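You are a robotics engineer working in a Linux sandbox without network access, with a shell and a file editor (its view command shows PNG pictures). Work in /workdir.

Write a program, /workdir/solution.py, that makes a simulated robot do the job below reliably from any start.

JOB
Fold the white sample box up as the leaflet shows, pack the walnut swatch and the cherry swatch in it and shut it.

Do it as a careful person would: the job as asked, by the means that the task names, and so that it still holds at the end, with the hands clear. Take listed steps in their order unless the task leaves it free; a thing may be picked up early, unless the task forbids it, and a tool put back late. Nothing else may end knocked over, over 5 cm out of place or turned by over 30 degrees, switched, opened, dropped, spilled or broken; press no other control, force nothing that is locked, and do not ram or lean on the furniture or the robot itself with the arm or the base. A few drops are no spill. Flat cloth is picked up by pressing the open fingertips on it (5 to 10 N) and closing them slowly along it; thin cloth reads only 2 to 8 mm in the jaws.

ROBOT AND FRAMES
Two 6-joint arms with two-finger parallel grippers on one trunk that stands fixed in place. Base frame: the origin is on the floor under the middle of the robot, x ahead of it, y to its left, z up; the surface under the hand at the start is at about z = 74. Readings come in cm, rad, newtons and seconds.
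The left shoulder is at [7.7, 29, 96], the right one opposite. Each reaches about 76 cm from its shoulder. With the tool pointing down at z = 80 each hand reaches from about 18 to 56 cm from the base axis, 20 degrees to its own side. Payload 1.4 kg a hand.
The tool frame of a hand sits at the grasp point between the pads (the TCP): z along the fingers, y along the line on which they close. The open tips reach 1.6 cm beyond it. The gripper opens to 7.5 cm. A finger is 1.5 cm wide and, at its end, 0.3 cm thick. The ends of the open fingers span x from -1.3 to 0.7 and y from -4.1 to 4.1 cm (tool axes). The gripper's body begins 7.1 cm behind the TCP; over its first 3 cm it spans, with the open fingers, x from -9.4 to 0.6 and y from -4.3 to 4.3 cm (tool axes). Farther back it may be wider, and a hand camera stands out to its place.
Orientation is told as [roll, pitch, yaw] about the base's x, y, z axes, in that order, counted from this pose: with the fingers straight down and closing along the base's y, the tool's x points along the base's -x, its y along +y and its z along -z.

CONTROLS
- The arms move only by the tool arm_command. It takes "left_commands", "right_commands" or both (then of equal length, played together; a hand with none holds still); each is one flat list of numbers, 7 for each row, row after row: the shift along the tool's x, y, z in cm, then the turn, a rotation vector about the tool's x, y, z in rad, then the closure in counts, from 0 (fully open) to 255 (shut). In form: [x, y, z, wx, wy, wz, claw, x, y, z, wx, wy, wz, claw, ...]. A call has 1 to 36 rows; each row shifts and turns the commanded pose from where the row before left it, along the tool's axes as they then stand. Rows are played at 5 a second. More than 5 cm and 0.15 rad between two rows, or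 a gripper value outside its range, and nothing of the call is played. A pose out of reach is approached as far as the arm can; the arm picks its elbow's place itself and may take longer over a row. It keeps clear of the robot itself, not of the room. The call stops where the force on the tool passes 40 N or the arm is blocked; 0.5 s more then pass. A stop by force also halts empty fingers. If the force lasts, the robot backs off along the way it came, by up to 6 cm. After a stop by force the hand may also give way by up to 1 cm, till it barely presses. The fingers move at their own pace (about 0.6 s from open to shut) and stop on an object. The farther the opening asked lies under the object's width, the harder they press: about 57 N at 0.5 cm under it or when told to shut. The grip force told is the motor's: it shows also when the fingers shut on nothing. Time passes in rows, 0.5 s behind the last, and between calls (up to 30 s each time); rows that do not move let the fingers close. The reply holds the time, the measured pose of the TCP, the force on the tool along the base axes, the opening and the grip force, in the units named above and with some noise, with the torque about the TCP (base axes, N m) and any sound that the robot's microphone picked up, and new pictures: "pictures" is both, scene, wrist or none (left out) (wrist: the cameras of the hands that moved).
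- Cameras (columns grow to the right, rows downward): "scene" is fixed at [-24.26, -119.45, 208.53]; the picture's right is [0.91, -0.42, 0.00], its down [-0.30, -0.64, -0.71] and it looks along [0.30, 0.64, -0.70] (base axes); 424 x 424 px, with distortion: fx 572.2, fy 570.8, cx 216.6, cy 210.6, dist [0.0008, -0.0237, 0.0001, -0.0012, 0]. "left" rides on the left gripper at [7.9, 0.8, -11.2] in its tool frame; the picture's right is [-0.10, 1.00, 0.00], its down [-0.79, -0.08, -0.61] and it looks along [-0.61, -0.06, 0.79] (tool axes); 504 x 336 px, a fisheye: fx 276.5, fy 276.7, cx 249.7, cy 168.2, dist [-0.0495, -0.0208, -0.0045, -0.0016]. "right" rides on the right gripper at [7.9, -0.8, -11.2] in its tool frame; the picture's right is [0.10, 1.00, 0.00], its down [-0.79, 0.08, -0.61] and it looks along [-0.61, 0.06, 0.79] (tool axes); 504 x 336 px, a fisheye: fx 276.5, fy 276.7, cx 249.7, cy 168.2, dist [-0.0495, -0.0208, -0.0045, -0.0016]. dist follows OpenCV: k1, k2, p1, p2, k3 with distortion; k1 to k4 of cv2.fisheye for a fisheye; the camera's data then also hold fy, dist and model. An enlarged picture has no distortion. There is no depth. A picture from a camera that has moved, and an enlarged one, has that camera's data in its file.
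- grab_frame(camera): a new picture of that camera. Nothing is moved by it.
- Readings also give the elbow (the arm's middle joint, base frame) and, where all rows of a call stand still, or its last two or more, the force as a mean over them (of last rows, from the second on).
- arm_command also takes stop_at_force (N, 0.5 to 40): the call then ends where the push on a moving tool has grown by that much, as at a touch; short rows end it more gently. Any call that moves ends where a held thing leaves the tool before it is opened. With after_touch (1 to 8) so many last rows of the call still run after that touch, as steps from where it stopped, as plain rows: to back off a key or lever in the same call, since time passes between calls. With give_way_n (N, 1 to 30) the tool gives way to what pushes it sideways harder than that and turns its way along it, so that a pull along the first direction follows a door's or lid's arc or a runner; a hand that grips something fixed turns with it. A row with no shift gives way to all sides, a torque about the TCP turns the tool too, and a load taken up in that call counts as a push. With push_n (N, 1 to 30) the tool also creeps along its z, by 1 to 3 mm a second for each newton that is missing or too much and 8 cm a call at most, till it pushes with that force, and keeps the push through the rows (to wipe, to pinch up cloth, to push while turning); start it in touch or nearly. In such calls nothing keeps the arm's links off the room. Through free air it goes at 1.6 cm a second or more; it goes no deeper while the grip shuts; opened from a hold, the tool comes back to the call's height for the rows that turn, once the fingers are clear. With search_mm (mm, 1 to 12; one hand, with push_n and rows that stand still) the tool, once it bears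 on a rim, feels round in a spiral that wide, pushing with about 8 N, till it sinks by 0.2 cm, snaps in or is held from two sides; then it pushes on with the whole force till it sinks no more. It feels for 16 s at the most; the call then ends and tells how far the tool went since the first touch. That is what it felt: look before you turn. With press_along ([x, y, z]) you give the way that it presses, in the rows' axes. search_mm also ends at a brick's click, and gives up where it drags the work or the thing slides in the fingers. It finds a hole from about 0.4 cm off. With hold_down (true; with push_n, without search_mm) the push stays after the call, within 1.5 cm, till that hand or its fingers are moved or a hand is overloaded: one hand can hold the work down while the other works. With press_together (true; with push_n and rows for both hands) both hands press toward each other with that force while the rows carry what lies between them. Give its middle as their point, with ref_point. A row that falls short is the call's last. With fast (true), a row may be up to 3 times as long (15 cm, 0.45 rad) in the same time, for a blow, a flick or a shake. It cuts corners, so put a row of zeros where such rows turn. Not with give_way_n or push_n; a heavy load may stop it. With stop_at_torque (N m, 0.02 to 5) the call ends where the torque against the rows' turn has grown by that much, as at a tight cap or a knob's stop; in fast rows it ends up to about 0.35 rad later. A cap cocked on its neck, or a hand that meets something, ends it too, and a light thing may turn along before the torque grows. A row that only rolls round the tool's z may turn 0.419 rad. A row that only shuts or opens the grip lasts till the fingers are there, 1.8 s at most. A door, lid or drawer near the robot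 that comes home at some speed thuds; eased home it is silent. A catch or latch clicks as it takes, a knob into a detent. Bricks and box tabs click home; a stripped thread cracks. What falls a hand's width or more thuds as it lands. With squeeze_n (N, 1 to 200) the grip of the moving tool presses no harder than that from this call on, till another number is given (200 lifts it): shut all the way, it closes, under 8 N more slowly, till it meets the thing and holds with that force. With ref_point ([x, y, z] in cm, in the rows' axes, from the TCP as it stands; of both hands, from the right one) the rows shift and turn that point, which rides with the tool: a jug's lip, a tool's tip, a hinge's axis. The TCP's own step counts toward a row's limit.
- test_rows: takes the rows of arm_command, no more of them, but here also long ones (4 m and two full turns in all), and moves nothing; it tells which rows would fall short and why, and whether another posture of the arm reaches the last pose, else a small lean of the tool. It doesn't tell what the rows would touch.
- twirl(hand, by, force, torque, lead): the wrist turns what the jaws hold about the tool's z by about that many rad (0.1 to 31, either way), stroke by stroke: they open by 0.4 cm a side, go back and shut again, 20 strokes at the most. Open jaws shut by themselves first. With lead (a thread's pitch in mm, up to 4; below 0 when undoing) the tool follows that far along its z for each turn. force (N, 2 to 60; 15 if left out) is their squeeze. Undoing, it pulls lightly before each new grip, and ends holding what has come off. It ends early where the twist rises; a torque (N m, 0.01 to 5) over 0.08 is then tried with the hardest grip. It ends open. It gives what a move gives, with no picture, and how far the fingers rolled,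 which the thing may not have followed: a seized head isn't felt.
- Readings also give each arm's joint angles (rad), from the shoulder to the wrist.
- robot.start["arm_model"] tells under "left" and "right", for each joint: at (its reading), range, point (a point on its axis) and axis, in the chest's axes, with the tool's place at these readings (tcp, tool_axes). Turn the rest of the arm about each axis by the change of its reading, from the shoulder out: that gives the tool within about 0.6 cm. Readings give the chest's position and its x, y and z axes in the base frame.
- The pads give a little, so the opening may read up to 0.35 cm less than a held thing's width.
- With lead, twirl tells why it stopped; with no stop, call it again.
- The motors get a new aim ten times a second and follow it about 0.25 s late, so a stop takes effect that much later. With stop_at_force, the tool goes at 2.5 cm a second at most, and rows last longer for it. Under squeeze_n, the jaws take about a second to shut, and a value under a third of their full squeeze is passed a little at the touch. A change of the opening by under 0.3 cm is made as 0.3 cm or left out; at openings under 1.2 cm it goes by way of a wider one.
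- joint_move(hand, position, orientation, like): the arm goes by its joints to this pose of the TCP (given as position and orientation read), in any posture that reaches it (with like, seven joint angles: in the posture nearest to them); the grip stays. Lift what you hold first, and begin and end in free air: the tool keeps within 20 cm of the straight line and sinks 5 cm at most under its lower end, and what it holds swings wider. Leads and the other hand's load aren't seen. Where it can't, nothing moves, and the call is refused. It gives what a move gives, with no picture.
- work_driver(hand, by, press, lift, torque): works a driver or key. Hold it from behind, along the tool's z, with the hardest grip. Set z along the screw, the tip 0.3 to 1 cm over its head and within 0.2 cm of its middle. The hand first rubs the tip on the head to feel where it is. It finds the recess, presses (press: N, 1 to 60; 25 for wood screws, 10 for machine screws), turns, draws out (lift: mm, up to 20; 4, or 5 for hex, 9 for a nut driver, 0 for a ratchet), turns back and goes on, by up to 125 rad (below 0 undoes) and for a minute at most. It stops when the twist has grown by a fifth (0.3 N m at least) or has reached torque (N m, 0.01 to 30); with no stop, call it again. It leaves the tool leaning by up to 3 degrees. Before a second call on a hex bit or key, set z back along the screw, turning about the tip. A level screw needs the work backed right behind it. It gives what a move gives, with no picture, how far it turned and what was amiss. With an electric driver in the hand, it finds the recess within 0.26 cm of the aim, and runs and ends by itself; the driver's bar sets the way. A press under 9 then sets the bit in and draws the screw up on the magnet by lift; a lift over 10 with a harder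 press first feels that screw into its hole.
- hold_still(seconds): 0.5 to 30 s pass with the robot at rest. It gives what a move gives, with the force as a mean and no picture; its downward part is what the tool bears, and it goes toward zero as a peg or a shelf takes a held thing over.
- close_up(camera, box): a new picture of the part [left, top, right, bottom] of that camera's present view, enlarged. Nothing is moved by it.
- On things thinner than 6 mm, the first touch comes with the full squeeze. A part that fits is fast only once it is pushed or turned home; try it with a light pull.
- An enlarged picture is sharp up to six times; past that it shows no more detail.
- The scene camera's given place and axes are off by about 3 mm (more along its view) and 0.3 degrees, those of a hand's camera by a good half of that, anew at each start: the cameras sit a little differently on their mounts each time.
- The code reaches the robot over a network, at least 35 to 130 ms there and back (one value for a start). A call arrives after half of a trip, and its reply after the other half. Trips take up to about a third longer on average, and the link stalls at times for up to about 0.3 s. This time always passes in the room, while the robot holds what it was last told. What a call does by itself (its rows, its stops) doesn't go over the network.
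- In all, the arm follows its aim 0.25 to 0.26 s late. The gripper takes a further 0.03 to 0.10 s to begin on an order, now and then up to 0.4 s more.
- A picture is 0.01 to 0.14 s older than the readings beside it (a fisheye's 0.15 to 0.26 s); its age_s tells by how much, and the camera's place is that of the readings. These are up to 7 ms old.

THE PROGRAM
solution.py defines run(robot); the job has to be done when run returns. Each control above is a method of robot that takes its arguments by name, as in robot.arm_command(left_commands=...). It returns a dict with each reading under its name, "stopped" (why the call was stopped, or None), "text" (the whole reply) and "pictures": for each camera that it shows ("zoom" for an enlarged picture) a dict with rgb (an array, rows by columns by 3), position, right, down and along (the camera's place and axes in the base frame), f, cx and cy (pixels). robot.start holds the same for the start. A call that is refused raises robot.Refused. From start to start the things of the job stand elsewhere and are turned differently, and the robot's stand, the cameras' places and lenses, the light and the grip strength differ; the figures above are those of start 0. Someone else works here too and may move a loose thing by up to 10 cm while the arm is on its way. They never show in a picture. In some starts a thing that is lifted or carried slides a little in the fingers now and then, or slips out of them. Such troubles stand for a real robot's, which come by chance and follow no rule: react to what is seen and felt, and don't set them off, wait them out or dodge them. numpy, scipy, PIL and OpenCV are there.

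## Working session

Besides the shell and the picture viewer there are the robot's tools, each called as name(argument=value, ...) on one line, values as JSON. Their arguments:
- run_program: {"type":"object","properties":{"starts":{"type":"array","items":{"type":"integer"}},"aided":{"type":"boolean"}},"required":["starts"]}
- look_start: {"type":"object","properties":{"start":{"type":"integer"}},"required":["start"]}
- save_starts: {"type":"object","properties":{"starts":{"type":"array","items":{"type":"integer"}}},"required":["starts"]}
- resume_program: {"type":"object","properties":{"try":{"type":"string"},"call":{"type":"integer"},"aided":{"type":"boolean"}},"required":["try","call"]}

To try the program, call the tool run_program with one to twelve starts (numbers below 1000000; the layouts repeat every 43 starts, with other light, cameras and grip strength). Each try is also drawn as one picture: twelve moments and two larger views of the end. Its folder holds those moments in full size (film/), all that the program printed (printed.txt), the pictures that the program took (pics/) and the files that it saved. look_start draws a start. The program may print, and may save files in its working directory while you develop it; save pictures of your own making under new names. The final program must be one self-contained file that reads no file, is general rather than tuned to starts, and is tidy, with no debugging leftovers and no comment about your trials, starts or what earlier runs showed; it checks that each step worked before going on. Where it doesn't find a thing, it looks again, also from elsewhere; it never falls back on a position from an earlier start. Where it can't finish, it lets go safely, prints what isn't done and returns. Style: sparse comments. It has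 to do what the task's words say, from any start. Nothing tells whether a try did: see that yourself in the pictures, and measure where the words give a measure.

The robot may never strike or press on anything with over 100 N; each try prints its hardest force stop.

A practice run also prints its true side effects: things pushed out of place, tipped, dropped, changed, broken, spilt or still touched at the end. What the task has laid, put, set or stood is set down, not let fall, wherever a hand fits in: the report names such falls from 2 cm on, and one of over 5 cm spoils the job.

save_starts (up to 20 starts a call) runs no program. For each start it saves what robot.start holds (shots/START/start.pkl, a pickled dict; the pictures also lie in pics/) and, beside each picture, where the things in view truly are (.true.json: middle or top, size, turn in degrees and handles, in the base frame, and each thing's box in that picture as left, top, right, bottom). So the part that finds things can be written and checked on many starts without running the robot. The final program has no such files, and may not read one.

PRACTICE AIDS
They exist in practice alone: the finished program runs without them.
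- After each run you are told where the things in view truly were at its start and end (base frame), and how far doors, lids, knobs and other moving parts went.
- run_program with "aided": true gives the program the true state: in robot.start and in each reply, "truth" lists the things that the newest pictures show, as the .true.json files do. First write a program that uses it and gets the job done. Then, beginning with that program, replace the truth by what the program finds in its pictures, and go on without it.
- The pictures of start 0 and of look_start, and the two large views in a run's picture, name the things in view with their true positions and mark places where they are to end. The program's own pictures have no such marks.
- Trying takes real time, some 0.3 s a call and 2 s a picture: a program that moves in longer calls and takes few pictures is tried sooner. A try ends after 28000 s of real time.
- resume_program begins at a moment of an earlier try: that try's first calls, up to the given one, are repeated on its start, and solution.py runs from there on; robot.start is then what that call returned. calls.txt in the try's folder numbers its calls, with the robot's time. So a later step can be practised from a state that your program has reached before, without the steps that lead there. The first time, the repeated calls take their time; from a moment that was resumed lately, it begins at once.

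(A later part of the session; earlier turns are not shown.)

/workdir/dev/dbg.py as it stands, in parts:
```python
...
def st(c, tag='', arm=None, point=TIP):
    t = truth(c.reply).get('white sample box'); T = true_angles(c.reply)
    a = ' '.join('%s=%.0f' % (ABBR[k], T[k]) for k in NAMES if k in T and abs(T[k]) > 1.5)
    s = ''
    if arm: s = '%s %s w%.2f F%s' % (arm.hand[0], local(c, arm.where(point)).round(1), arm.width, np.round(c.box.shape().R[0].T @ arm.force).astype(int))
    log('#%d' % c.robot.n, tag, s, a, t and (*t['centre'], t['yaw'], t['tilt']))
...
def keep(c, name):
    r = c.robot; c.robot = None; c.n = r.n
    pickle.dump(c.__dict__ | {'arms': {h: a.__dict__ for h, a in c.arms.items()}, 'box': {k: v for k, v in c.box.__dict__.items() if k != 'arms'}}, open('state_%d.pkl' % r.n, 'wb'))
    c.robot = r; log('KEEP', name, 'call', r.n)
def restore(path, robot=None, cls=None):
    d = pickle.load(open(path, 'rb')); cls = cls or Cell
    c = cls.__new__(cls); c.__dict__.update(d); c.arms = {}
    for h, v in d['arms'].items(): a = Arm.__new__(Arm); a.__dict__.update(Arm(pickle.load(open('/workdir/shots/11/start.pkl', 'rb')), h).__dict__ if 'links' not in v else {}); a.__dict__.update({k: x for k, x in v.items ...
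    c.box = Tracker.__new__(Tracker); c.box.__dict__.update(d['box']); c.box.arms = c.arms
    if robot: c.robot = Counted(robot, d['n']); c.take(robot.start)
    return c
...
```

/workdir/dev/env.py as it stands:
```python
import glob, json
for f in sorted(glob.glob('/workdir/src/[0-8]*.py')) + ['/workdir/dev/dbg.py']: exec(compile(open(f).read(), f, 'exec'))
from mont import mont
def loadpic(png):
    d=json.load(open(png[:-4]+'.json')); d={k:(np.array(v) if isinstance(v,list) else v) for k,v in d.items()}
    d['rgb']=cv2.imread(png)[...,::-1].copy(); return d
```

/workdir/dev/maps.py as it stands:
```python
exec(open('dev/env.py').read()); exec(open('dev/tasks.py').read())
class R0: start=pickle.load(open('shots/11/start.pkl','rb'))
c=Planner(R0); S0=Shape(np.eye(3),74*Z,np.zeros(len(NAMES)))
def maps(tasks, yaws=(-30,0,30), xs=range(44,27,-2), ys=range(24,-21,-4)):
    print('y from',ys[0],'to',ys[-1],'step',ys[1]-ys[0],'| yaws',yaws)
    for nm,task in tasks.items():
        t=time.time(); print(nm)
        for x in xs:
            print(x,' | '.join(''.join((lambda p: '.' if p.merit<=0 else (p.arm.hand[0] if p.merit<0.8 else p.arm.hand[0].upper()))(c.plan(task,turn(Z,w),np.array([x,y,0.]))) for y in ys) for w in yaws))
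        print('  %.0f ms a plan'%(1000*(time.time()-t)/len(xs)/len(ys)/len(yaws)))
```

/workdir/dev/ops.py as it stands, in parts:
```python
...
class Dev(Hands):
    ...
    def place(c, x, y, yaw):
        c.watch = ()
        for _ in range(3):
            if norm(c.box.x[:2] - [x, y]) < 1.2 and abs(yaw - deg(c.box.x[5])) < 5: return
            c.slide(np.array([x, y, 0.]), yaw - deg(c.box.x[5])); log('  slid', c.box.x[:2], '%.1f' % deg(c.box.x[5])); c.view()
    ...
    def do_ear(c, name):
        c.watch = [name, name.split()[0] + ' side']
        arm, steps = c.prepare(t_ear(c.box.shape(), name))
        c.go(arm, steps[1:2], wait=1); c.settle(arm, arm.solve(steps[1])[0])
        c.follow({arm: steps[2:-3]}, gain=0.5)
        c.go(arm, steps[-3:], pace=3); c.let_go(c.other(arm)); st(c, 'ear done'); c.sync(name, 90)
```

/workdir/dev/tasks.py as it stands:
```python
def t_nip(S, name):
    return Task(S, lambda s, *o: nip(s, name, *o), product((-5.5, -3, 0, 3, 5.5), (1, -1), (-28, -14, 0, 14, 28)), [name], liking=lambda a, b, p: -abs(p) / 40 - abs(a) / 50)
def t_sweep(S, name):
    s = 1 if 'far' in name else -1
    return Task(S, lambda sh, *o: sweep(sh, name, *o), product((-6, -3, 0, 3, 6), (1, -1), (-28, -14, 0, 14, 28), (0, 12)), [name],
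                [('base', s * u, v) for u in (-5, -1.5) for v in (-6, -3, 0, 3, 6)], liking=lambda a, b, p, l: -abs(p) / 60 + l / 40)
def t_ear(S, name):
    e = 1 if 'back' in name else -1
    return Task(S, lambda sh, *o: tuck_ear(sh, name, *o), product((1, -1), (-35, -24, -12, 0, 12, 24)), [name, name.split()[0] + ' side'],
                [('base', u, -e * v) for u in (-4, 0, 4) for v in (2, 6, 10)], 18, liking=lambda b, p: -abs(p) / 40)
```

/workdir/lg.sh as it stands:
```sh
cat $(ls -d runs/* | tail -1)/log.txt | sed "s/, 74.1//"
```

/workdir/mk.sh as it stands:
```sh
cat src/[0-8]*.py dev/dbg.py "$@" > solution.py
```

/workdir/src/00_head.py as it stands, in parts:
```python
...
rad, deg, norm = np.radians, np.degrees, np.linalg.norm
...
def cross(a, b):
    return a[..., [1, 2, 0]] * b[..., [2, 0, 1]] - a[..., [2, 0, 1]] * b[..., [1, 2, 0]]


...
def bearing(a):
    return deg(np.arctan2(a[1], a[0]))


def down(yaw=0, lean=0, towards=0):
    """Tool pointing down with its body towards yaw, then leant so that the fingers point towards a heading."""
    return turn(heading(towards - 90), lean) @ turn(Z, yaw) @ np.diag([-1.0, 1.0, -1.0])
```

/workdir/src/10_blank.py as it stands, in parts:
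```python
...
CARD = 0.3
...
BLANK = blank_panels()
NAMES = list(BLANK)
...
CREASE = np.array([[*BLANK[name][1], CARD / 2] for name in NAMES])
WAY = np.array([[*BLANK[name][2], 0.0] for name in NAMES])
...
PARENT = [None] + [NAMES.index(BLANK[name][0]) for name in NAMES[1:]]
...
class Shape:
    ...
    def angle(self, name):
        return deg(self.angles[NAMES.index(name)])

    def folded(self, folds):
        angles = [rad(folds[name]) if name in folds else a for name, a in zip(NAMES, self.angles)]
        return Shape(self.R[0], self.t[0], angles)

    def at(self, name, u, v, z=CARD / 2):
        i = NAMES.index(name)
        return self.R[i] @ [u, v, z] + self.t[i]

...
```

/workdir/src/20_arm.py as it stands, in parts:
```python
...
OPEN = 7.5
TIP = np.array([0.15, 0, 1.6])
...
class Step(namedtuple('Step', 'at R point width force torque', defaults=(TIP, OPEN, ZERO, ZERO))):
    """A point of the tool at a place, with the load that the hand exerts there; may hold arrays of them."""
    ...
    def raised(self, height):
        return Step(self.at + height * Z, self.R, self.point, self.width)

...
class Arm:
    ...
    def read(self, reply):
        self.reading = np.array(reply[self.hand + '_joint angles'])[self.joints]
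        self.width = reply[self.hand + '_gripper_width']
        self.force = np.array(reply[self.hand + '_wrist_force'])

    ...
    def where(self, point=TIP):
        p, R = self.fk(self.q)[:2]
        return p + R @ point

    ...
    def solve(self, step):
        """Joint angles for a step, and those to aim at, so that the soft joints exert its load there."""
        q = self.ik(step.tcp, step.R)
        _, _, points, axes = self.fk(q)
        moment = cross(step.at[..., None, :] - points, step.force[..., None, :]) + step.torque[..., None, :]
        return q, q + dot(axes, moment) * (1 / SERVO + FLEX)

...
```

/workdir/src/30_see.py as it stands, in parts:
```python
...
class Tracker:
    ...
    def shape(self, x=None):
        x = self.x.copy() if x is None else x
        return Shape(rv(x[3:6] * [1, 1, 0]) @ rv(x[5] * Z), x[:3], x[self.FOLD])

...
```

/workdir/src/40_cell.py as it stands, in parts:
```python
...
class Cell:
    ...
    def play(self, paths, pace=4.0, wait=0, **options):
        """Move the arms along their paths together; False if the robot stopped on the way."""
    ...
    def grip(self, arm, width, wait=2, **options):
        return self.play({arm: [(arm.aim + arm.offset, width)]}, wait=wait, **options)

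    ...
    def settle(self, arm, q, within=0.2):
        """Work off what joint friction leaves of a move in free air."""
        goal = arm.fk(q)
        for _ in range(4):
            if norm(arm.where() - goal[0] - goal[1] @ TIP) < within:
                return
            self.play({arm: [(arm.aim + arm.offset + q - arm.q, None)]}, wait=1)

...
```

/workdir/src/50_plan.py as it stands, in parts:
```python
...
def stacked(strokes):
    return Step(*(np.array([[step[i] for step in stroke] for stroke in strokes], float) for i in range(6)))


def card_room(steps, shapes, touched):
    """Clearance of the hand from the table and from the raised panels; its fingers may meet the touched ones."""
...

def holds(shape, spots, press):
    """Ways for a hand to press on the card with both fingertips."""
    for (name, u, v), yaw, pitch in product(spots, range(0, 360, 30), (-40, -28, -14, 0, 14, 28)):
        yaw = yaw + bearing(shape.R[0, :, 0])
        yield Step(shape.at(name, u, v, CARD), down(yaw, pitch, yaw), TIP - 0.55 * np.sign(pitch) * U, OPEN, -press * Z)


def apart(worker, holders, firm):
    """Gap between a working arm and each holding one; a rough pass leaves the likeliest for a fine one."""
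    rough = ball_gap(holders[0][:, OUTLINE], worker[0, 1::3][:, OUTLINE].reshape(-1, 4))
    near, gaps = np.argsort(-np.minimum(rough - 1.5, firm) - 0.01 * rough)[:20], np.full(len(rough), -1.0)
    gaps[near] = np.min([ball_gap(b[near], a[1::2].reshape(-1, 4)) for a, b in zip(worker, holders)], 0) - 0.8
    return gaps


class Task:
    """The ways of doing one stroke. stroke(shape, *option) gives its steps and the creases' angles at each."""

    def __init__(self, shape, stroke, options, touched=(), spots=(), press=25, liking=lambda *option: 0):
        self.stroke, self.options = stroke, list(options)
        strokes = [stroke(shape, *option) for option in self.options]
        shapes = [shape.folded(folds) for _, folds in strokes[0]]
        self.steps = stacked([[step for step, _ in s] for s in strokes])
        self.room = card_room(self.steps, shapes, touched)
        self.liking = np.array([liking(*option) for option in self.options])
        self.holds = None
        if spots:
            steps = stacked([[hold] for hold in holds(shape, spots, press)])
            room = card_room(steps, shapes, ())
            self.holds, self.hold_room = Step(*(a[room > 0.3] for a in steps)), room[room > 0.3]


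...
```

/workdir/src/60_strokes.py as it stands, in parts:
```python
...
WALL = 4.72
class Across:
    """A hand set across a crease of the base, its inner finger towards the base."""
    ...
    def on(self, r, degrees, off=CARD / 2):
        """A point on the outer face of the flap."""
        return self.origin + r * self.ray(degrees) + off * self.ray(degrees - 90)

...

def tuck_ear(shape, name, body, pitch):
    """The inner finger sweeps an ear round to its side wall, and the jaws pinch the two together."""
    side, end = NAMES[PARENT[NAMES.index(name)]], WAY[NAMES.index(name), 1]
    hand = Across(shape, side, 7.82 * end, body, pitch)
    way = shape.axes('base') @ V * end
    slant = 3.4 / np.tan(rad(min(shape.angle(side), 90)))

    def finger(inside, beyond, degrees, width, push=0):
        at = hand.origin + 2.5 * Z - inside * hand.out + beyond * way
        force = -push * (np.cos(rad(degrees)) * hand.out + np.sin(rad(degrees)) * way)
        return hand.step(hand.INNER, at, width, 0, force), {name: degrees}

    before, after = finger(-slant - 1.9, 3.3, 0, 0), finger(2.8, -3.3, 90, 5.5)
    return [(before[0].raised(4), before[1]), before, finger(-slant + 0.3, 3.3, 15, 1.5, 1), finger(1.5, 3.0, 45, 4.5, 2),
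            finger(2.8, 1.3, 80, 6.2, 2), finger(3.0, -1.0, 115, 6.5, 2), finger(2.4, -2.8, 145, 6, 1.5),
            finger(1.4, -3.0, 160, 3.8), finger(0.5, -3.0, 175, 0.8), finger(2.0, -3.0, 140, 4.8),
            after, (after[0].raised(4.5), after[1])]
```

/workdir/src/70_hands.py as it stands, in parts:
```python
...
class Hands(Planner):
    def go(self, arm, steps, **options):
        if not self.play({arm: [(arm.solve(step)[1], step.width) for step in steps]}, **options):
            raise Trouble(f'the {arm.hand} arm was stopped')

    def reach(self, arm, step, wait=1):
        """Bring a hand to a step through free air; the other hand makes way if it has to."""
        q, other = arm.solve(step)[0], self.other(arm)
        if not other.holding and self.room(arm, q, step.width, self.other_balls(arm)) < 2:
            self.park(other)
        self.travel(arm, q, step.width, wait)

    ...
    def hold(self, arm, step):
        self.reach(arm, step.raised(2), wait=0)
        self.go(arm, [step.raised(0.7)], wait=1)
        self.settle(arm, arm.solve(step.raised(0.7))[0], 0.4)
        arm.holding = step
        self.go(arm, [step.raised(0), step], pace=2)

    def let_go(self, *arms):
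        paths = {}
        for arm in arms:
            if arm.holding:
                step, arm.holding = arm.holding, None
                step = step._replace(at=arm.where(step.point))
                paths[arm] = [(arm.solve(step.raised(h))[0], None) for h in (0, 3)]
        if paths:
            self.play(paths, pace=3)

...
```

```bash
cd /workdir && sh lg.sh
```

```text
#12 start   (41.9, 12.7, -3.0, 0)
  view 0.97 [41.85 12.08] -2.7 [41.9, 12.7] -3.0
    l at [-3.2 -0.7  0.3] lag [-0.8  0.5  0. ] F [-4.  0. -9.] ff [-4. -0. -9.] w5.0  (39.5, 12.5, -4.0)
    l at [-7.7 -0.6  0.3] lag [-0.2  0.1 -0. ] F [-4.  0. -9.] ff [-4. -0. -9.] w5.0  (36.1, 12.8, -6.0)
  slid [34.15 11.85] -2.7
  view 0.96 [35.97 12.41] -5.8 [36.1, 12.8] -6.0
    l at [-8.5 21.5  0.1] lag [-0.7  0.2  0.2] F [-4. -0. -7.] ff [-3. -1. -8.] w0.0  (34.9, 12.6, -3.0)
    r at [ -0.9 -16.4  -0. ] lag [0.6 0.3 0.3] F [-1. -2. -7.] ff [-2. -3. -8.] w0.0  (34.9, 12.6, -3.0)
  slid [33.92 11.63] -1.9
  view 0.96 [34.81 12.15] -3.6 [34.9, 12.6] -3.0
KEEP placed call 36
  plan left (0, 1, -14) merit 0.66 None look 0.98 [34.43 12.16] -3.8
#46 shut l [ 9.7 -0.3  0.7] w4.99 F[ 1  0 29]  (35.2, 12.5, -3.0, 0)
#47 up l [ 9.9 -0.4  0.6] w4.26 F[-1  2 23] FS=39 (35.2, 12.5, -3.0, 0)
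#48 nip done  FS=15 (35.0, 12.5, 74.2, -4.0, 0)
KEEP nip call 48
  plan right (-3, -1, 28, 0) merit 1.49 (array([-5.,  6.,  0.]), 56, 14) look 0.97 [34.56 12.12] -4.0
    r at [14.2 -2.7  0.6] lag [ 0.1 -0.3 -0.4] F [-4. -0. -1.] ff [-4. -0. -0.] w5.0 FS=12 (35.0, 12.5, -4.0)
    r at [14.1 -2.9  0.8] lag [-0.2 -0.1  0.5] F [-4. -1.  1.] ff [-4.  0.  1.] w5.0 FS=15 (35.0, 12.5, -4.0)
    r at [13.5 -2.8  2.1] lag [-0.3 -0.2  0.1] F [-5. -2.  3.] ff [-4.  0.  1.] w5.0 FS=31 (35.0, 12.5, -4.0)
    r at [12.9 -3.   2.9] lag [-0.6  0.   0.2] F [-5. -1.  3.] ff [-3. -0.  1.] w5.0 FS=42 (34.9, 12.4, -4.0)
    r at [11.9 -3.1  3.8] lag [-0.6  0.1 -0.2] F [-5. -1.  2.] ff [-3. -0.  1.] w5.0 FS=60 (34.9, 12.4, -4.0)
    r at [10.5 -3.   4.5] lag [-0.2  0.  -0.6] F [-5. -0.  0.] ff [-4.  0.  0.] w5.0 FS=79 (34.9, 12.4, -4.0)
    r at [ 8.2 -3.   3.6] lag [ 1.1 -0.  -0. ] F [-5.  0. -2.] ff [-5.  0. -1.] w5.0 FS=113 (34.9, 12.4, -4.0)
    r at [ 7.1 -2.9  2.9] lag [ 1.3 -0.1  0.5] F [-4.  0. -2.] ff [-5. -0. -2.] w5.0 FS=134 (34.9, 12.4, -4.0)
    r at [ 7.2 -2.9  2.9] lag [ 0.5 -0.1  0.1] F [-2.  0. -4.] ff [-4. -0. -3.] w5.0 FS=135 (34.9, 12.4, -4.0)
    r at [ 7.1 -2.9  2.8] lag [-0.  -0.1 -0.4] F [-1.  0. -6.] ff [-3. -0. -4.] w5.0 FS=135 (34.9, 12.4, -4.0)
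#71 sweep done  FS=73 (34.9, 12.4, -4.0, 0)
KEEP sweep call 71
    l at [ 3.2 15.   0.2] lag [-0.4  0.2  0.1] F [ 2. -1. -6.] ff [ 3. -1. -8.] w0.0  (37.7, 11.6, -3.0)
    r at [  3.8 -16.7  -0. ] lag [0.1 0.4 0.3] F [ 3. -1. -6.] ff [ 3. -1. -8.] w0.0  (37.7, 11.6, -3.0)
    l at [ 5.7 14.3  0.2] lag [-0.2  0.   0.1] F [ 2. -1. -5.] ff [ 3. -1. -8.] w0.0  (40.3, 11.0, -1.0)
    r at [  7.4 -17.2  -0.2] lag [0.2 0.1 0.5] F [ 3. -1. -5.] ff [ 3. -1. -8.] w0.0  (40.3, 11.0, -1.0)
  slid [40.99  9.94] -0.9
  view 0.94 [40.19 10.41] -1.5 [40.3, 11.0] -1.0
KEEP placed call 83
  plan left (5.5, -1, -14) merit 1.01 None look 0.97 [39.76 10.36] -1.9
#90 shut l [-9.6  5.2  0.6] w4.93 F[-1  2 26] FS=72 (40.0, 11.0, -1.0, 0)
#91 up l [-9.7  5.4  0.5] w4.34 F[-2  2 24] FS=72 NS=40 (40.0, 11.0, -1.0, 0)
#92 nip done  FS=72 NS=15 (40.0, 11.0, -1.0, 0)
KEEP nip call 92
  plan right (-3, 1, 28, 0) merit 0.80 (array([5., 6., 0.]), -32, -14) look 0.81 [39.72 10.35] -1.5
    r at [-14.2  -2.9   0.6] lag [-0.  -0.1 -0.4] F [ 4.  0. -1.] ff [ 4.  0. -0.] w5.0 NS=12 (40.0, 11.0, -1.0)
    r at [-14.1  -2.8   1. ] lag [ 0.3 -0.2  0.2] F [ 4. -1.  2.] ff [4. 0. 1.] w5.0 NS=16 (40.0, 11.0, -1.0)
    r at [-13.9  -2.8   1.6] lag [ 0.7 -0.2  0.6] F [ 5. -2.  5.] ff [ 4. -0.  1.] w5.0 NS=24 (40.0, 11.0, -1.0)
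    r at [-13.3  -2.9   2.6] lag [ 1.  -0.1  0.4] F [ 5. -3.  6.] ff [ 3. -0.  1.] w5.0 NS=39 (40.0, 11.0, -1.0)
    r at [-12.1  -3.    3.7] lag [ 0.8  0.  -0.2] F [ 6. -2.  3.] ff [ 3. -0.  1.] w5.1 NS=57 (40.1, 10.9, 0.0)
    r at [-9.4 -3.2  4.6] lag [-0.8  0.2 -0.8] F [ 5. -0. -1.] ff [4. 0. 0.] w5.0 NS=92 (40.1, 10.9, 0.0)
    r at [-7.7 -3.1  4.2] lag [-1.6  0.1 -0.7] F [ 5.  1. -3.] ff [ 5.  0. -1.] w5.0 NS=116 (40.1, 10.9, 0.0)
    r at [-6.9 -3.1  3.8] lag [-1.6  0.1 -0.4] F [ 3.  1. -4.] ff [ 5. -0. -2.] w5.0 NS=129 (40.1, 10.9, 0.0)
    r at [-7.  -3.   3.1] lag [-0.7 -0.  -0.2] F [ 2.  1. -4.] ff [ 4.  0. -3.] w5.0 NS=134 (40.1, 10.9, 0.0)
    r at [-7.5 -2.8  2.7] lag [ 0.4 -0.2 -0.3] F [ 2.  1. -5.] ff [ 3. -0. -4.] w5.0 NS=134 (40.1, 10.9, 0.0)
#116 sweep done  FS=72 NS=72 (40.1, 10.9, 0.0, 0)
KEEP sweep call 116
    l at [-0.2 -3.2  0.4] lag [ 0.1 -0.  -0.1] F [-0. -3. -8.] ff [-0. -4. -9.] w5.0  (40.1, 9.0, -1.0)
    l at [-0.1 -6.2  0.4] lag [-0.  -0.2 -0.1] F [-1. -4. -8.] ff [-0. -4. -9.] w5.0  (40.3, 6.8, -1.0)
  slid [39.51  4.16] -1.5
  view 0.92 [39.92  5.97] -1.7 [40.3, 6.8] -1.0
    l at [-0.5 -1.9  0.5] lag [ 0.1 -0.1 -0.2] F [-1. -3. -8.] ff [-1. -4. -9.] w5.0  (40.1, 5.5, -1.0)
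  slid [39.41  4.12] -1.7
  view 0.91 [39.79  4.95] -1.7 [40.1, 5.5] -1.0
  plan right (1, 0) merit 1.50 (array([ 4., 10.,  0.]), 88, 0) look 0.86 [39.83  4.97] -1.5
    r at [-10.8 -11.    2.9] lag [ 0.3 -0.1 -0.3] F [ 1.  0. -2.] ff [1. 0. 0.] w1.5 NFE=5 NS=84 (40.1, 5.5, -1.0)
    r at [ -8.8 -11.    2.8] lag [ 0.6  0.2 -0.2] F [ 3.  1. -3.] ff [1. 1. 0.] w4.5 NFE=12 NS=109 (40.1, 5.5, -1.0)
    r at [ -8.3 -11.    2.8] lag [ 1.5  1.8 -0.2] F [ 3.  3. -3.] ff [0. 2. 0.] w6.1 NFE=12 NS=114 (40.3, 5.4, -1.0)
    r at [-9.  -9.   2.5] lag [2.4 2.2 0.1] F [ 4.  4. -4.] ff [-1.  2.  0.] w6.4 NFE=10 NS=113 (40.3, 5.5, -1.0)
    r at [-8.5 -5.9  2.3] lag [1.2 0.9 0.3] F [ 4.  3. -2.] ff [-1.  1.  0.] w6.0 NFE=1 NS=124 (40.4, 5.6, -1.0)
    r at [-8.5 -5.1  2.4] lag [0.2 0.3 0.3] F [ 4.  2. -1.] ff [0. 0. 0.] w3.7 NFE=1 NS=120 (40.4, 5.6, -1.0)
    r at [-8.9 -4.2  2.5] lag [-0.2 -0.6  0.1] F [ 4.  2. -2.] ff [0. 0. 0.] w0.9 NFE=1 NS=112 (40.4, 5.6, -1.0)
#152 ear done  FS=72 NS=72 (40.7, 5.4, 74.2, 0.0, 0)
KEEP near front ear call 152
```

```bash
cd /workdir
python3 - <<'E'
s=open('src/60_strokes.py').read()
a=s.index("def tuck_ear")
s=s[:a]+'''def pressing(shape, spots, press):
    """Ways for a hand to press on the card with both fingertips."""
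    for (name, u, v), yaw, pitch in product(spots, range(0, 360, 30), (-40, -28, -14, 0, 14, 28)):
        yaw = yaw + bearing(shape.R[0, :, 0])
        yield Step(shape.at(name, u, v, CARD), down(yaw, pitch, yaw), TIP - 0.55 * np.sign(pitch) * U, OPEN, -press * Z)


def pinching(shape, name, places, press):
    """Ways for a hand to hold a wall upright by its faces."""
    for along, body, pitch in product(places, (1, -1), (-40, -30, -20, -10, 0, 12, 24)):
        hand = Across(shape, name, along, body, pitch)
        yield hand.step(0, hand.on(1.7, 86, 0), 4.5, -4, -press * Z)


def fold_ear(shape, name, yaw, lean, towards):
    """The shut fingers sweep an ear round to its side wall."""
    i = NAMES.index(name)
    side = NAMES[PARENT[i]]
    origin = shape.at('base', BLANK[side][1][0], CREASE[i, 1], 4.3)
    inwards, way = -shape.R[0] @ WAY[PARENT[i]], shape.R[0] @ WAY[i]
    R, point = down(yaw, lean, towards), TIP - [0.9, 0, 1.9]

    def finger(degrees, off, push=0.0):
        ray, ahead = (np.cos(a) * way + np.sin(a) * inwards for a in rad([degrees, degrees + 90]))
        return Step(origin + 3.7 * ray - off * ahead, R, point, 0, push * ahead), {name: degrees, side: 86}

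    before, after = finger(0, 2.8), finger(90, 2.5)
    steps = [finger(degrees, 1.0, push) for degrees, push in ((10, 1), (40, 2), (75, 2), (110, 2), (145, 2), (176, 3))]
    return [(before[0].raised(4), before[1]), before, *steps, finger(130, 1.5), after, (after[0].raised(4), after[1])]


'''
open('src/60_strokes.py','w').write(s)
s=open('src/50_plan.py').read()
a=s.index("def holds("); b=s.index("def apart")
s=s[:a]+s[b:]
s=s.replace("touched=(), spots=(), press=25, liking","touched=(), holds=(), held=(), liking")
s=s.replace('''        if spots:
            steps = stacked([[hold] for hold in holds(shape, spots, press)])
            room = card_room(steps, shapes, ())''','''        if holds:
            steps = stacked([[hold] for hold in holds])
            room = card_room(steps, shapes, held)''')
open('src/50_plan.py','w').write(s)
s=open('src/70_hands.py').read()
s=s.replace('''        self.reach(arm, step.raised(2), wait=0)
        self.go(arm, [step.raised(0.7)], wait=1)
        self.settle(arm, arm.solve(step.raised(0.7))[0], 0.4)
        arm.holding = step
        self.go(arm, [step.raised(0), step], pace=2)
''','''        """Press on the card; a step above the table pinches a wall first."""
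        pinch = step.at[2] > self.table + 1
        near = step.raised(0 if pinch else 0.7)
        self.reach(arm, step.raised(4.5 if pinch else 2), wait=0)
        self.go(arm, [near], wait=1)
        self.settle(arm, arm.solve(near)[0], 0.4)
        arm.holding = step
        if pinch:
            self.grip(arm, 0, wait=0, squeeze_n=30)
            step = step._replace(at=arm.where(step.point), width=np.float64(0))
        self.go(arm, [step.raised(0), step], pace=2)
''')
s=s.replace('''                paths[arm] = [(arm.solve(step.raised(h))[0], None) for h in (0, 3)]
        if paths:
            self.play(paths, pace=3)''','''                rest, clear = (arm.solve(step.raised(h))[0] for h in (0, 4.5 if step.at[2] > self.table + 1 else 2.5))
                paths[arm] = [(rest, None), (rest, step.width), (rest, None), (clear, None)]
        if paths:
            self.play(paths, pace=3, squeeze_n=200)''')
open('src/70_hands.py','w').write(s)
s=open('dev/tasks.py').read()
s=s.replace("[('base', s * u, v) for u in (-5, -1.5) for v in (-6, -3, 0, 3, 6)], liking","pressing(S, [('base', s * u, v) for u in (-5, -1.5) for v in (-6, -3, 0, 3, 6)], 25), liking")
a=s.index("def t_ear")
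s=s[:a]+'''def t_ear(S, name):
    e = 1 if 'back' in name else -1; side = name.split()[0] + ' side'
    opts = [(y, 0, 0) for y in range(-150, 151, 30)] + list(product(range(-150, 151, 30), (15, 28), range(0, 360, 45)))
    return Task(S, lambda sh, *o: fold_ear(sh, name, *o), opts, [name, side], pinching(S, side, (-e * 3, -e * 4.5, -e * 6), 12), [side, side.replace('side', 'front ear'), side.replace('side', 'back ear')],
                liking=lambda y, l, t: -l / 50)
'''
open('dev/tasks.py','w').write(s)
E
python3 - <<'E'
exec(open('dev/maps.py').read())
t=time.time()
up=S0.folded({'near side':72,'far side':72})
T={}
for n in ('near front ear','far front ear','near back ear','far back ear'): T[n]=t_ear(up,n); up=up.folded({n:90})
print(time.time()-t)
maps(T,yaws=(-30,-15,0,15,30),xs=range(44,29,-3),ys=range(20,-21,-5))
E
```

```text
0.4775516986846924
y from 20 to -20 step -5 | yaws (-30, -15, 0, 15, 30)
near front ear
44 RRRRRRRRR | RRRRRRRrr | RRRRrrr.. | RRrrr...r | rrr.l.rrr
41 RRRRRRRRR | RRRRRRRrr | RRRRrrr.. | rrrrr...r | ...ll..rr
38 rRRRRRRRR | RRRRRRrrr | RRRR..... | ......... | .........
35 ......... | rrrrrrr.. | rr....... | ......... | .........
32 ......... | ......... | ......... | ......... | .........
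  94 ms a plan
far front ear
44 ......... | rr....... | .RRRRR... | ..RRRRR.. | .....rrr.
41 rr....... | RRRRr.... | RRRRRr... | .rRRRRrr. | ....RR...
38 Rr....... | RRRRRRr.. | RRRRRrr.. | rRRRrrrr. | .rrRR.rrr
35 RRRRr.... | RRRRRRRR. | RRRRRrrr. | RRRrrrrrr | .RRRRrr..
32 RRRRRR... | RRRRRRRr. | RRRRRrrr. | RRRrrrr.. | rRRrrrr..
  47 ms a plan
near back ear
44 ....r...l | ......lLL | ....lLLLL | .lLLLLLLL | LLLLLLLLL
41 ....rr... | ......lll | ....lLLLL | .lLLLLLLL | LLLLLLLLL
38 ......... | ......... | .....LLLL | lllLLLLLL | LLLLLLLLl
35 ......... | ......... | .......ll | ..lllllll | .........
32 ......... | ......... | ......... | ......... | .........
  82 ms a plan
far back ear
44 ..ll..... | ...LLLL.. | ...LLLLL. | .......l. | .........
41 ....L.... | ...l.LLl. | ...lLLLLL | ....lLLLL | ........l
38 .....Lll. | .....lLLl | ...lLLLLL | ..lLLLlLL | .......ll
35 ....l.LL. | .....lLLL | ...lLLLLL | .LLLLllLL | ....llllL
32 .....l.Ll | .....lLLL | ...lLllLL | .lLLLlllL | ...lllllL
  49 ms a plan
```

```bash
cd /workdir && python3 - <<'E'
s=open('src/60_strokes.py').read()
a=s.index("def fold_ear")
s=s[:a]+'''def fold_ear(shape, name, body, pitch):
    """The outer finger sweeps an ear round to its side wall, pushing low so that the wall stays up."""
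    i = NAMES.index(name)
    side = NAMES[PARENT[i]]
    hand, way = Across(shape, side, CREASE[i, 1], body, pitch), shape.R[0] @ WAY[i]
    slant = WALL * np.cos(rad(min(shape.angle(side), 88)))

    def finger(inside, beyond, degrees, push=0.0, width=5.0):
        ahead = -np.cos(rad(degrees)) * hand.out - np.sin(rad(degrees)) * way
        step = hand.step(hand.OUTER, hand.origin + 1.3 * Z - inside * hand.out + beyond * way, width, 0, push * ahead)
        return step._replace(point=step.point * [0, 1, 1] + TIP * U), {name: degrees, side: 80}

    before, after = finger(-slant - 1.2, 4.0, 0, 0, 7), finger(4.5, -3.5, 90, 0, 3)
    return [(before[0].raised(5), before[1]), before, finger(0, 4.0, 10, 1, 7), finger(2.0, 3.8, 35, 1.7, 6),
            finger(3.6, 2.3, 65, 1.7), finger(4.1, 0.2, 95, 1.7, 4), finger(3.5, -2.0, 125, 1.7, 3),
            finger(2.1, -3.5, 150, 1.7, 3), finger(0.6, -3.9, 172, 2.5, 3), finger(3.0, -3.5, 130, 0, 3),
            after, (after[0].raised(5), after[1])]


'''
open('src/60_strokes.py','w').write(s)
s=open('dev/tasks.py').read()
a=s.index("def t_ear")
s=s[:a]+'''def t_ear(S, name):
    e = 1 if 'back' in name else -1; side = name.split()[0] + ' side'
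    away = e * (1 if 'near' in name else -1)   # body that points away from the base
    opts = [(away, p) for p in (-10, 0, 12, 24)] + [(-away, p) for p in (-15, -25, -35)]
    return Task(S, lambda sh, *o: fold_ear(sh, name, *o), opts, [name, side], pressing(S, [('base', u, -e * v) for u in (-4, 0, 4) for v in (2, 6, 10)], 16),
                liking=lambda b, p: -abs(p) / 60 - 0.3 * (b != away))
'''
open('dev/tasks.py','w').write(s)
E
python3 - <<'E'
exec(open('dev/maps.py').read())
t=time.time()
up=S0.folded({'near side':72,'far side':72})
T={}
for n in ('near front ear','far front ear','near back ear','far back ear'):
    T[n]=t_ear(up,n); up=up.folded({n:90}); print(T[n].options, T[n].room.round(1), T[n].steps.R[[0,-1],0,:,0].round(1).tolist(), T[n].steps.R[[0,-1],0,:,2].round(1).tolist())
maps(T,yaws=(-30,-15,0,15,30),xs=range(44,29,-3),ys=range(20,-21,-5))
E
```

```text
[(-1, -10), (-1, 0), (-1, 12), (-1, 24), (1, -15), (1, -25), (1, -35)] [ 3.   3.5  3.6  3.1  1.2 -0.8 -1.1] [[-0.0, 1.0, 0.2], [-0.0, -0.8, 0.6]] [[-0.0, 0.2, -1.0], [0.0, -0.6, -0.8]]
[(1, -10), (1, 0), (1, 12), (1, 24), (-1, -15), (-1, -25), (-1, -35)] [ 3.   3.5  3.5  3.1  1.2 -0.8 -1.1] [[-0.0, 1.0, 0.2], [-0.0, -0.8, 0.6]] [[-0.0, 0.2, -1.0], [0.0, -0.6, -0.8]]
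[(1, -10), (1, 0), (1, 12), (1, 24), (-1, -15), (-1, -25), (-1, -35)] [ 3.   3.7  3.6  2.6  0.9 -1.2 -1.1] [[-0.0, -1.0, 0.2], [-0.0, 0.8, 0.6]] [[0.0, -0.2, -1.0], [-0.0, 0.6, -0.8]]
[(-1, -10), (-1, 0), (-1, 12), (-1, 24), (1, -15), (1, -25), (1, -35)] [ 3.   3.7  3.6  2.6  0.9 -1.2 -1.1] [[-0.0, -1.0, 0.2], [-0.0, 0.8, 0.6]] [[0.0, -0.2, -1.0], [-0.0, 0.6, -0.8]]
y from 20 to -20 step -5 | yaws (-30, -15, 0, 15, 30)
near front ear
44 ......... | ........R | .....rRRR | ..rRRRRRR | ..RRRRRRR
41 ......... | ........R | ......RRR | ...RRRRRR | .RRRRRRRR
38 ......... | ......... | ......RRR | ...rRRRRR | RRRRRRRRR
35 ......... | ......... | ......rRR | ....RRRRR | rRRRRRRRR
32 ......... | ......... | ......... | ....rr... | rRRRRRRRR
  19 ms a plan
far front ear
44 .......r. | .......RR | ....rRRRR | ......RRr | .......rr
41 .....rrrr | ......rRR | ....rRRRR | ...rRRRRR | ......rrr
38 .....rrrr | .....rrRR | .....RRRR | ..rRRRRRR | ....rRRRR
35 ....rrrrr | .....rrRR | ....rrRRR | ..rRRRRRR | ...RRrrrr
32 .....rrrr | .....rrRR | ....rrRRR | ...rRRRrr | ..Rr.....
  21 ms a plan
near back ear
44 LLLLLLL.. | LLLLLLl.. | LLLl..... | l........ | .........
41 LLLLLLLL. | LLLLLL... | LLL...... | L........ | .........
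38 LLLLLLLLL | LLLLLl... | LLL...... | ......... | .........
35 LLLLLLLLl | LLLLL.... | LLl...... | ......... | .........
32 LLLLLLLLl | ...ll.... | ......... | ......... | .........
  17 ms a plan
far back ear
44 ll....... | lLL...... | LLLLl.... | lL....... | .l.......
41 lLL...... | LLLLLl... | LLLLl.... | LLl...... | llll.....
38 LLLll.... | llLLLLl.. | LLLL..... | LLll..... | llll.....
35 llllll... | lllLLLl.. | LLLll.... | LLll..... | lllll....
32 ....lll.. | llllLl... | LLLll.... | LLll..... | llll.....
  20 ms a plan
```

```bash
cd /workdir && sed -i 's/opts = \[(away, p) for p in (-10, 0, 12, 24)\] + \[(-away, p) for p in (-15, -25, -35)\]/opts = [(away, p) for p in (-24, -12, 0, 12)] + [(-away, p) for p in (15, 25, 35)]/' dev/tasks.py && python3 - <<'E'
exec(open('dev/maps.py').read())
up=S0.folded({'near side':72,'far side':72})
T={}
for n in ('near front ear','far front ear','near back ear','far back ear'):
    T[n]=t_ear(up,n); up=up.folded({n:90}); print(T[n].room.round(1))
maps(T,yaws=(-30,-15,0,15,30),xs=range(44,29,-3),ys=range(20,-21,-5))
E
cat > dev/e17.py <<'E'
def run(robot):
    c = restore('/workdir/runs/034_start11/state_116.pkl', robot, Dev); st(c, 'start')
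    c.place(39, 5, 0); keep(c, 'placed')
    for name in ('near front ear', 'far front ear', 'near back ear', 'far back ear'):
        c.do_ear(name); keep(c, name); assert c.box.angle(name) > 60
E
sh mk.sh dev/tasks.py dev/ops.py dev/e17.py; python3 - 034_start11/state_116.pkl < dev/dry.py 2>&1 | tail -3; grep 'plan' /tmp/dry/log.txt | tail -4
```

```text
[2.7 2.8 3.5 3.6 3.3 2.7 2.2]
[2.7 2.8 3.5 3.5 3.3 2.7 2.2]
[2.7 2.8 3.7 3.6 3.4 2.8 2.2]
[2.7 2.8 3.7 3.6 3.4 2.8 2.2]
y from 20 to -20 step -5 | yaws (-30, -15, 0, 15, 30)
near front ear
44 RRRRRRRRr | RRRRRRRRR | RRRRRRRRR | RRRRRRRRR | .RRRRRRRR
41 rRRRRRRRR | RRRRRRRRR | RRRRRRRRR | RRRRRRRRR | RRRRRRRRR
38 ......... | RRRRRRRRR | RRRRRRRRR | RRRRRRRRR | RRRRRRRRR
35 ......... | ......... | RRRRRRRRR | RRRRRRRRR | RRRRRRRRR
32 ......... | ......... | ......... | ...rrrrrr | RRRRRRRRR
  20 ms a plan
far front ear
44 RRRRRRRRr | .RRRRRRRR | ..RRRRRRR | ......RRr | .........
41 RRRRRRRRR | RRRRRRRRR | .RRRRRRRR | ...RRRRRR | ......Rrr
38 RRRRRRRRR | RRRRRRRRR | rRRRRRRRR | .rRRRRRRR | ....rRRRR
35 RRRRRRRRR | RRRRRRRRR | RRRRRRRRR | .RRRRRRRR | ...RRRRRR
32 RRRRRRRRR | RRRRRRRRR | RRRRRRRRR | rRRRRRRRR | ..RRRrrrr
  22 ms a plan
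near back ear
44 LLLLLLLL. | LLLLLLLLL | LLLLLLLLL | LLLLLLLLL | lLLLLLLLL
41 LLLLLLLLL | LLLLLLLLL | LLLLLLLLL | LLLLLLLLL | LLLLLLLLl
38 LLLLLLLLL | LLLLLLLLL | LLLLLLLLL | LLLLLLLLL | .........
35 LLLLLLLLL | LLLLLLLLL | LLLLLLLLL | ......... | .........
32 LLLLLLLLl | llllll... | ......... | ......... | .........
  19 ms a plan
far back ear
44 ......... | lLL...... | LLLLLLL.. | LLLLLLLL. | lLLLLLLLL
41 lLL...... | LLLLLL... | LLLLLLLL. | LLLLLLLLL | LLLLLLLLL
38 LLLLl.... | LLLLLLLl. | LLLLLLLLl | LLLLLLLLL | LLLLLLLLL
35 llllll... | LLLLLLLL. | LLLLLLLLL | LLLLLLLLL | LLLLLLLLL
32 lllllll.. | llllLLLLl | LLLLLLLLL | LLLLLLLLL | LLLLLLLLL
  21 ms a plan
47
lines;
  plan right (1, 25) merit 1.50 (array([-4., 10.,  0.]), -2, 0) look 0.00 [38.79  4.26] -1.5
  plan right (-1, 15) merit 1.50 (array([-4., 10.,  0.]), 58, 0) look 0.00 [38.79  4.26] -1.5
  plan left (-1, 25) merit 1.50 (array([ -0., -10.,   0.]), -2, 0) look 0.00 [38.79  4.26] -1.5
  plan left (-1, -24) merit 1.50 (array([ -4., -10.,   0.]), -62, 0) look 0.00 [38.79  4.26] -1.5
```

resume_program(try="034_start11", call=116, aided=true)

```text
start 11: the program crashed; ended at 246 s after 39 calls; force stops 0; side effects: none; picture: runs/035_start11/film.png
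truly, at the start (base frame, cm): white sample box middle [41.9, 12.7, 74.1], turned -3.0 degrees; walnut swatch middle [37.3, -25.7, 74.8], turned -38.0 degrees; white sample box inside top [41.9, 12.9, 74.3], turned -3.0 degrees; cherry swatch middle [58.8, -20.7, 74.8], turned 63.0 degrees; white sample box left side middle [29.9, 13.2, 74.1], turned to 0.0 degrees (shut 90.0, open 0.0); white sample box left front ear middle [29.5, 2.5, 74.1], turned to -0.0 degrees (shut 90.0, open 0.0); white sample box left back ear middle [30.4, 23.7, 74.1], turned to 0.0 degrees (shut 90.0, open 0.0); white sample box front wall middle [41.5, 2.2, 74.1], turned to -0.0 degrees (shut 90.0, open 0.0); white sample box back wall middle [42.4, 23.2, 74.1], turned to -0.0 degrees (shut 90.0, open 0.0); white sample box wall top middle [41.3, -0.5, 74.1], turned to -0.0 degrees (shut 90.0, open 0.0); white sample box inner wall middle [41.2, -3.2, 74.1], turned to 0.0 degrees (shut 90.0, open 0.0); white sample box left lid wing middle [31.9, 34.0, 74.1], turned to 0.0 degrees (shut 90.0, open 0.0); white sample box right side middle [53.9, 12.1, 74.1], turned to 0.0 degrees (shut 90.0, open 0.0); white sample box lid middle [42.8, 33.2, 74.1], turned to 0.0 degrees (shut 90.0, open 0.0); white sample box right front ear middle [53.4, 1.4, 74.1], turned to -0.0 degrees (shut 90.0, open 0.0); white sample box right back ear middle [54.4, 22.6, 74.1], turned to 0.0 degrees (shut 90.0, open 0.0)
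truly, at the end (base frame, cm): white sample box middle [40.5, 7.0, 74.1], turned 3.0 degrees; walnut swatch middle [37.3, -25.7, 74.8], turned -38.0 degrees; white sample box inside top [40.5, 7.1, 74.3], turned 3.0 degrees; cherry swatch middle [58.8, -20.7, 74.8], turned 63.0 degrees; white sample box back wall middle [40.0, 17.5, 74.1], turned to -0.0 degrees (shut 90.0, open 0.0); white sample box left back ear middle [29.6, 16.9, 76.4], turned to -1.2 degrees (shut 90.0, open 0.0); white sample box left front ear middle [31.1, -4.2, 76.5], turned to 8.5 degrees (shut 90.0, open 0.0); white sample box left side middle [30.1, 6.5, 76.4], turned to 71.5 degrees (shut 90.0, open 0.0); white sample box front wall middle [41.0, -3.5, 74.2], turned to 0.0 degrees (shut 90.0, open 0.0); white sample box lid middle [39.5, 27.5, 74.1], turned to 0.0 degrees (shut 90.0, open 0.0); white sample box wall top middle [41.2, -6.2, 74.2], turned to 0.9 degrees (shut 90.0, open 0.0); white sample box left lid wing middle [28.5, 27.2, 74.2], turned to 0.3 degrees (shut 90.0, open 0.0); white sample box inner wall middle [41.3, -8.9, 74.2], turned to 1.2 degrees (shut 90.0, open 0.0); white sample box right back ear middle [50.4, 17.9, 76.4], turned to -1.2 degrees (shut 90.0, open 0.0); white sample box right side middle [50.9, 7.5, 76.4], turned to 72.0 degrees (shut 90.0, open 0.0); white sample box right front ear middle [51.5, -3.2, 76.4], turned to -1.2 degrees (shut 90.0, open 0.0)
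truly, parts that move: white sample box left side turns from 90 (shut) to 0 (open) degrees: 0 at the start, 0 to 134.4 on the way, 71.5 at the end; white sample box left front ear turns from 90 (shut) to 0 (open) degrees: -0 at the start, -1.3 to 24 on the way, 8.5 at the end; white sample box left back ear turns from 90 (shut) to 0 (open) degrees: 0 at the start, -1.3 to 0.3 on the way, -1.2 at the end; white sample box front wall turns from 90 (shut) to 0 (open) degrees: -0 at the start, -4.6 to 0.6 on the way, 0 at the end; white sample box back wall turns from 90 (shut) to 0 (open) degrees: -0 at the start, -0.1 to 1.2 on the way, -0 at the end; white sample box wall top turns from 90 (shut) to 0 (open) degrees: -0 at the start, -0.2 to 2.1 on the way, 0.9 at the end; white sample box inner wall turns from 90 (shut) to 0 (open) degrees: 0 at the start, 0 to 1.6 on the way, 1.2 at the end; white sample box left lid wing turns from 90 (shut) to 0 (open) degrees: 0 at the start, 0 to 0.3 on the way, 0.3 at the end
Traceback (most recent call last):
  File "solution.py", line 1125, in run
    c.do_ear(name); keep(c, name); assert c.box.angle(name) > 60
                                          ^^^^^^^^^^^^^^^^^^^^^^
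AssertionError
```

```bash
cd /workdir && sh lg.sh
```

```text
#116 start  FS=72 NS=72 (40.1, 10.9, 0.0, 0)
    l at [-0.5 -2.4  0.4] lag [ 0.2 -0.3 -0.1] F [-1. -4. -8.] ff [-0. -4. -9.] w5.0  (40.0, 9.3, -1.0)
    l at [-0.6 -5.4  0.4] lag [ 0.   0.  -0.1] F [-1. -3. -8.] ff [-0. -4. -9.] w5.0  (39.9, 7.2, -1.0)
  slid [38.95  4.96] -1.5
  view 0.91 [39.59  6.49] -1.6 [39.9, 7.2] -1.0
    l at [-0.6 -1.5  0.4] lag [ 0.   0.  -0.1] F [-1. -3. -8.] ff [-1. -3. -9.] w5.0  (39.4, 6.2, -2.0)
  slid [38.98  5.  ] -1.6
  view 0.90 [39.03  5.56] -2.2 [39.4, 6.2] -2.0
KEEP placed call 135
  plan right (1, 25) merit 1.50 (array([-4., 10.,  0.]), -2, 0) look 0.87 [39.14  5.78] -1.8
    r at [ -9.8 -11.4   1.7] lag [ 0.2 -0.4 -0.2] F [ 1. -1.  2.] ff [1. 0. 0.] w7.0 NFE=9 NS=84 (39.4, 6.2, -2.0)
    r at [ -8.4 -11.3   1.6] lag [ 0.8 -0.3 -0.1] F [ 2. -0.  1.] ff [1. 1. 0.] w6.0 NFE=24 NS=95 (39.4, 6.2, -2.0)
    r at [ -8.4 -11.2   1.4] lag [2.3 1.1 0.1] F [ 4.  3. -2.] ff [1. 2. 0.] w5.0 NFE=24 NS=100 (39.5, 6.2, -1.0)
    r at [ -8.4 -10.6   0.9] lag [2.8 2.6 0.5] F [ 4.  5. -3.] ff [-0.  2.  0.] w4.0 NFE=24 NS=103 (39.7, 6.4, 0.0)
    r at [-8.2 -9.5  0.7] lag [2.  3.7 0.8] F [ 4.  8. -5.] ff [-1.  1.  0.] w3.1 NFE=24 NS=104 (40.1, 6.8, 1.0)
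    r at [-8.6 -4.7  1.2] lag [1.1 0.4 0.3] F [ 2.  6. -2.] ff [-1.  1.  0.] w3.1 NFE=8 NS=92 (40.3, 7.1, 2.0)
    r at [-9.  -2.3  1.3] lag [-0.1 -1.6  0.2] F [1. 1. 0.] ff [-2.  0.  0.] w3.0 NFE=8 NS=89 (40.3, 7.1, 2.0)
#155 ear done  FS=72 NS=72 NFE=8 (40.5, 7.0, 3.0, 0)
KEEP near front ear call 155
```

```bash
cd /workdir
python3 - <<'E'
s=open('src/60_strokes.py').read()
a=s.index("def fold_ear")
s=s[:a]+'''def fold_ear(shape, name, body, lean):
    """One fingertip sweeps an ear round to its side wall. The hand turns so that no slanted flank of the finger
    meets the ear's top edge, which would push the wall over instead."""
    i = NAMES.index(name)
    side = NAMES[PARENT[i]]
    way, inwards = shape.R[0] @ WAY[i], -shape.R[0] @ WAY[PARENT[i]]
    origin, sense = shape.at('base', CREASE[PARENT[i], 0], CREASE[i, 1], 1.4), cross(way, inwards)[2]
    slant = WALL * np.cos(rad(min(shape.angle(side), 88)))

    def finger(degrees, off, push=0.0, r=4.3):
        ray, ahead = (np.cos(a) * way + np.sin(a) * inwards for a in rad([degrees, degrees + 90]))
        turned = np.interp(degrees, [0, 90, 165], [25, 55, 90] if body > 0 else [40, 45, 0])
        width = np.interp(degrees, [0, 90], [6.5, 3.5])
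        R = down(bearing(body * way) + sense * turned, lean, bearing(-way))
        step = Step(origin + r * ray - off * ahead, R, TIP - sense * body * width / 2 * V, width, push * ahead)
        return step, {name: degrees, side: 80}

    before, after = finger(0, slant + 1.6), finger(125, 1.2)
    steps = [finger(degrees, 0.5, 1.7) for degrees in (12, 38, 65, 95, 125, 152)] + [finger(177, 0.5, 2.5, 3.9)]
    return [(before[0].raised(5), before[1]), before, *steps, finger(150, 0.8), after, (after[0].raised(5), after[1])]


'''
open('src/60_strokes.py','w').write(s)
s=open('dev/tasks.py').read()
a=s.index("def t_ear")
s=s[:a]+'''def t_ear(S, name):
    e = 1 if 'back' in name else -1; side = name.split()[0] + ' side'
    opts = [(1, p) for p in (5, 15, 24)] + [(-1, p) for p in (18, 25, 32)]
    return Task(S, lambda sh, *o: fold_ear(sh, name, *o), opts, [name, side], pressing(S, [('base', u, -e * v) for u in (-4, 0, 4) for v in (2, 6, 10)], 16),
                liking=lambda b, p: 0.2 * b - abs(p - 20) / 100)
'''
open('dev/tasks.py','w').write(s)
E
python3 - <<'E'
exec(open('dev/maps.py').read())
up=S0.folded({'near side':72,'far side':72})
T={}
for n in ('near front ear','far front ear','near back ear','far back ear'):
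    T[n]=t_ear(up,n); up=up.folded({n:90}); s=T[n].steps; print(n,T[n].room.round(1), (s.tcp-s.at)[[0,3],1].round(1).tolist())
maps(T,yaws=(-30,-15,0,15,30),xs=range(44,29,-3),ys=range(20,-21,-5))
E
sed -i "s#034_start11/state_116#035_start11/state_135#; /c.place/d" dev/e17.py
sh mk.sh dev/tasks.py dev/ops.py dev/e17.py; python3 - 035_start11/state_135.pkl < dev/dry.py 2>&1 | tail -3; grep 'plan' /tmp/dry/log.txt | tail -4
```

```text
near front ear [3.6 2.7 2.4 3.  2.5 2.1] [[3.0, 1.1, 1.7], [2.4, 1.6, 2.2]]
far front ear [1.7 1.9 2.2 3.  2.5 2.1] [[-3.0, 1.1, 1.7], [-2.4, 1.6, 2.2]]
near back ear [3.6 2.7 2.4 3.  2.5 2.1] [[3.0, -1.1, 1.7], [2.4, -1.6, 2.2]]
far back ear [1.9 2.  2.4 3.  2.5 2.1] [[-3.0, -1.1, 1.7], [-2.4, -1.6, 2.2]]
y from 20 to -20 step -5 | yaws (-30, -15, 0, 15, 30)
near front ear
44 RRRRRRRRr | RRRRRRRRR | RRRRRRRRR | RRRRRRRRR | ...RRRRRR
41 ......rRR | ....RRRRR | RRRRRRRRR | RRRRRRRRR | ..RRRRRRR
38 ......... | ....rrrrr | .rrrrrrrr | RRRRRRRRR | rRRRRRRRR
35 ......... | ......... | ......... | rrrrrrrrr | RRRRRRRRR
32 ......... | ......... | ......... | ......... | Rrrrrrrrr
  16 ms a plan
far front ear
44 RRRRRRRRr | .RRRRRRRR | ....rRRRR | ......... | .........
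41 RRRRRRRRR | RRRRRRRRR | ..RRRRRRR | .......rr | .........
38 RRRRRRRRR | RRRRRRRRR | .RRRRRRRR | ....rRRRR | .......rr
35 RRRRRRRRR | RRRRRRRRR | RRRRRRRRR | ...RRRRRR | .....RRRr
32 rrrrrrrrr | RRRRRRRRR | RRRRRRRRR | ..RRRRRRR | ....RRRr.
  17 ms a plan
near back ear
44 LLLLLL... | LLLLLLLLL | LLLLLLLLL | LLLLLLLLL | lLLLLLLLL
41 LLLLLLL.. | LLLLLLLLL | LLLLLLLLL | LLLLL.... | LLl......
38 LLLLLLLLl | LLLLLLLLL | llllllll. | lllll.... | .........
35 LLLLLLLLL | lllllllll | ......... | ......... | .........
32 llllllllL | ......... | ......... | ......... | .........
  15 ms a plan
far back ear
44 ......... | ......... | LLLLl.... | LLLLLLLL. | lLLLLLLLL
41 ......... | ll....... | LLLLLLL.. | LLLLLLLLL | LLLLLLLLL
38 ll....... | LLLLl.... | LLLLLLLL. | LLLLLLLLL | LLLLLLLLL
35 llll..... | LLLLLL... | LLLLLLLLL | LLLLLLLLL | LLLLLLLLL
32 ll.ll.... | llllLLL.. | LLLLLLLLL | LLLLLLLLL | lllllllll
  16 ms a plan
42
lines;
  plan right (1, 5) merit 1.22 (array([ 4., 10.,  0.]), -92, -28) look 0.00 [39.03  5.56] -2.2
  plan right (-1, 18) merit 1.50 (array([-4., 10.,  0.]), 28, 0) look 0.00 [39.03  5.56] -2.2
  plan left (1, 15) merit 1.38 (array([ -4., -10.,   0.]), -2, 0) look 0.00 [39.03  5.56] -2.2
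  plan left (-1, 18) merit 1.50 (array([ -4., -10.,   0.]), -62, 0) look 0.00 [39.03  5.56] -2.2
```

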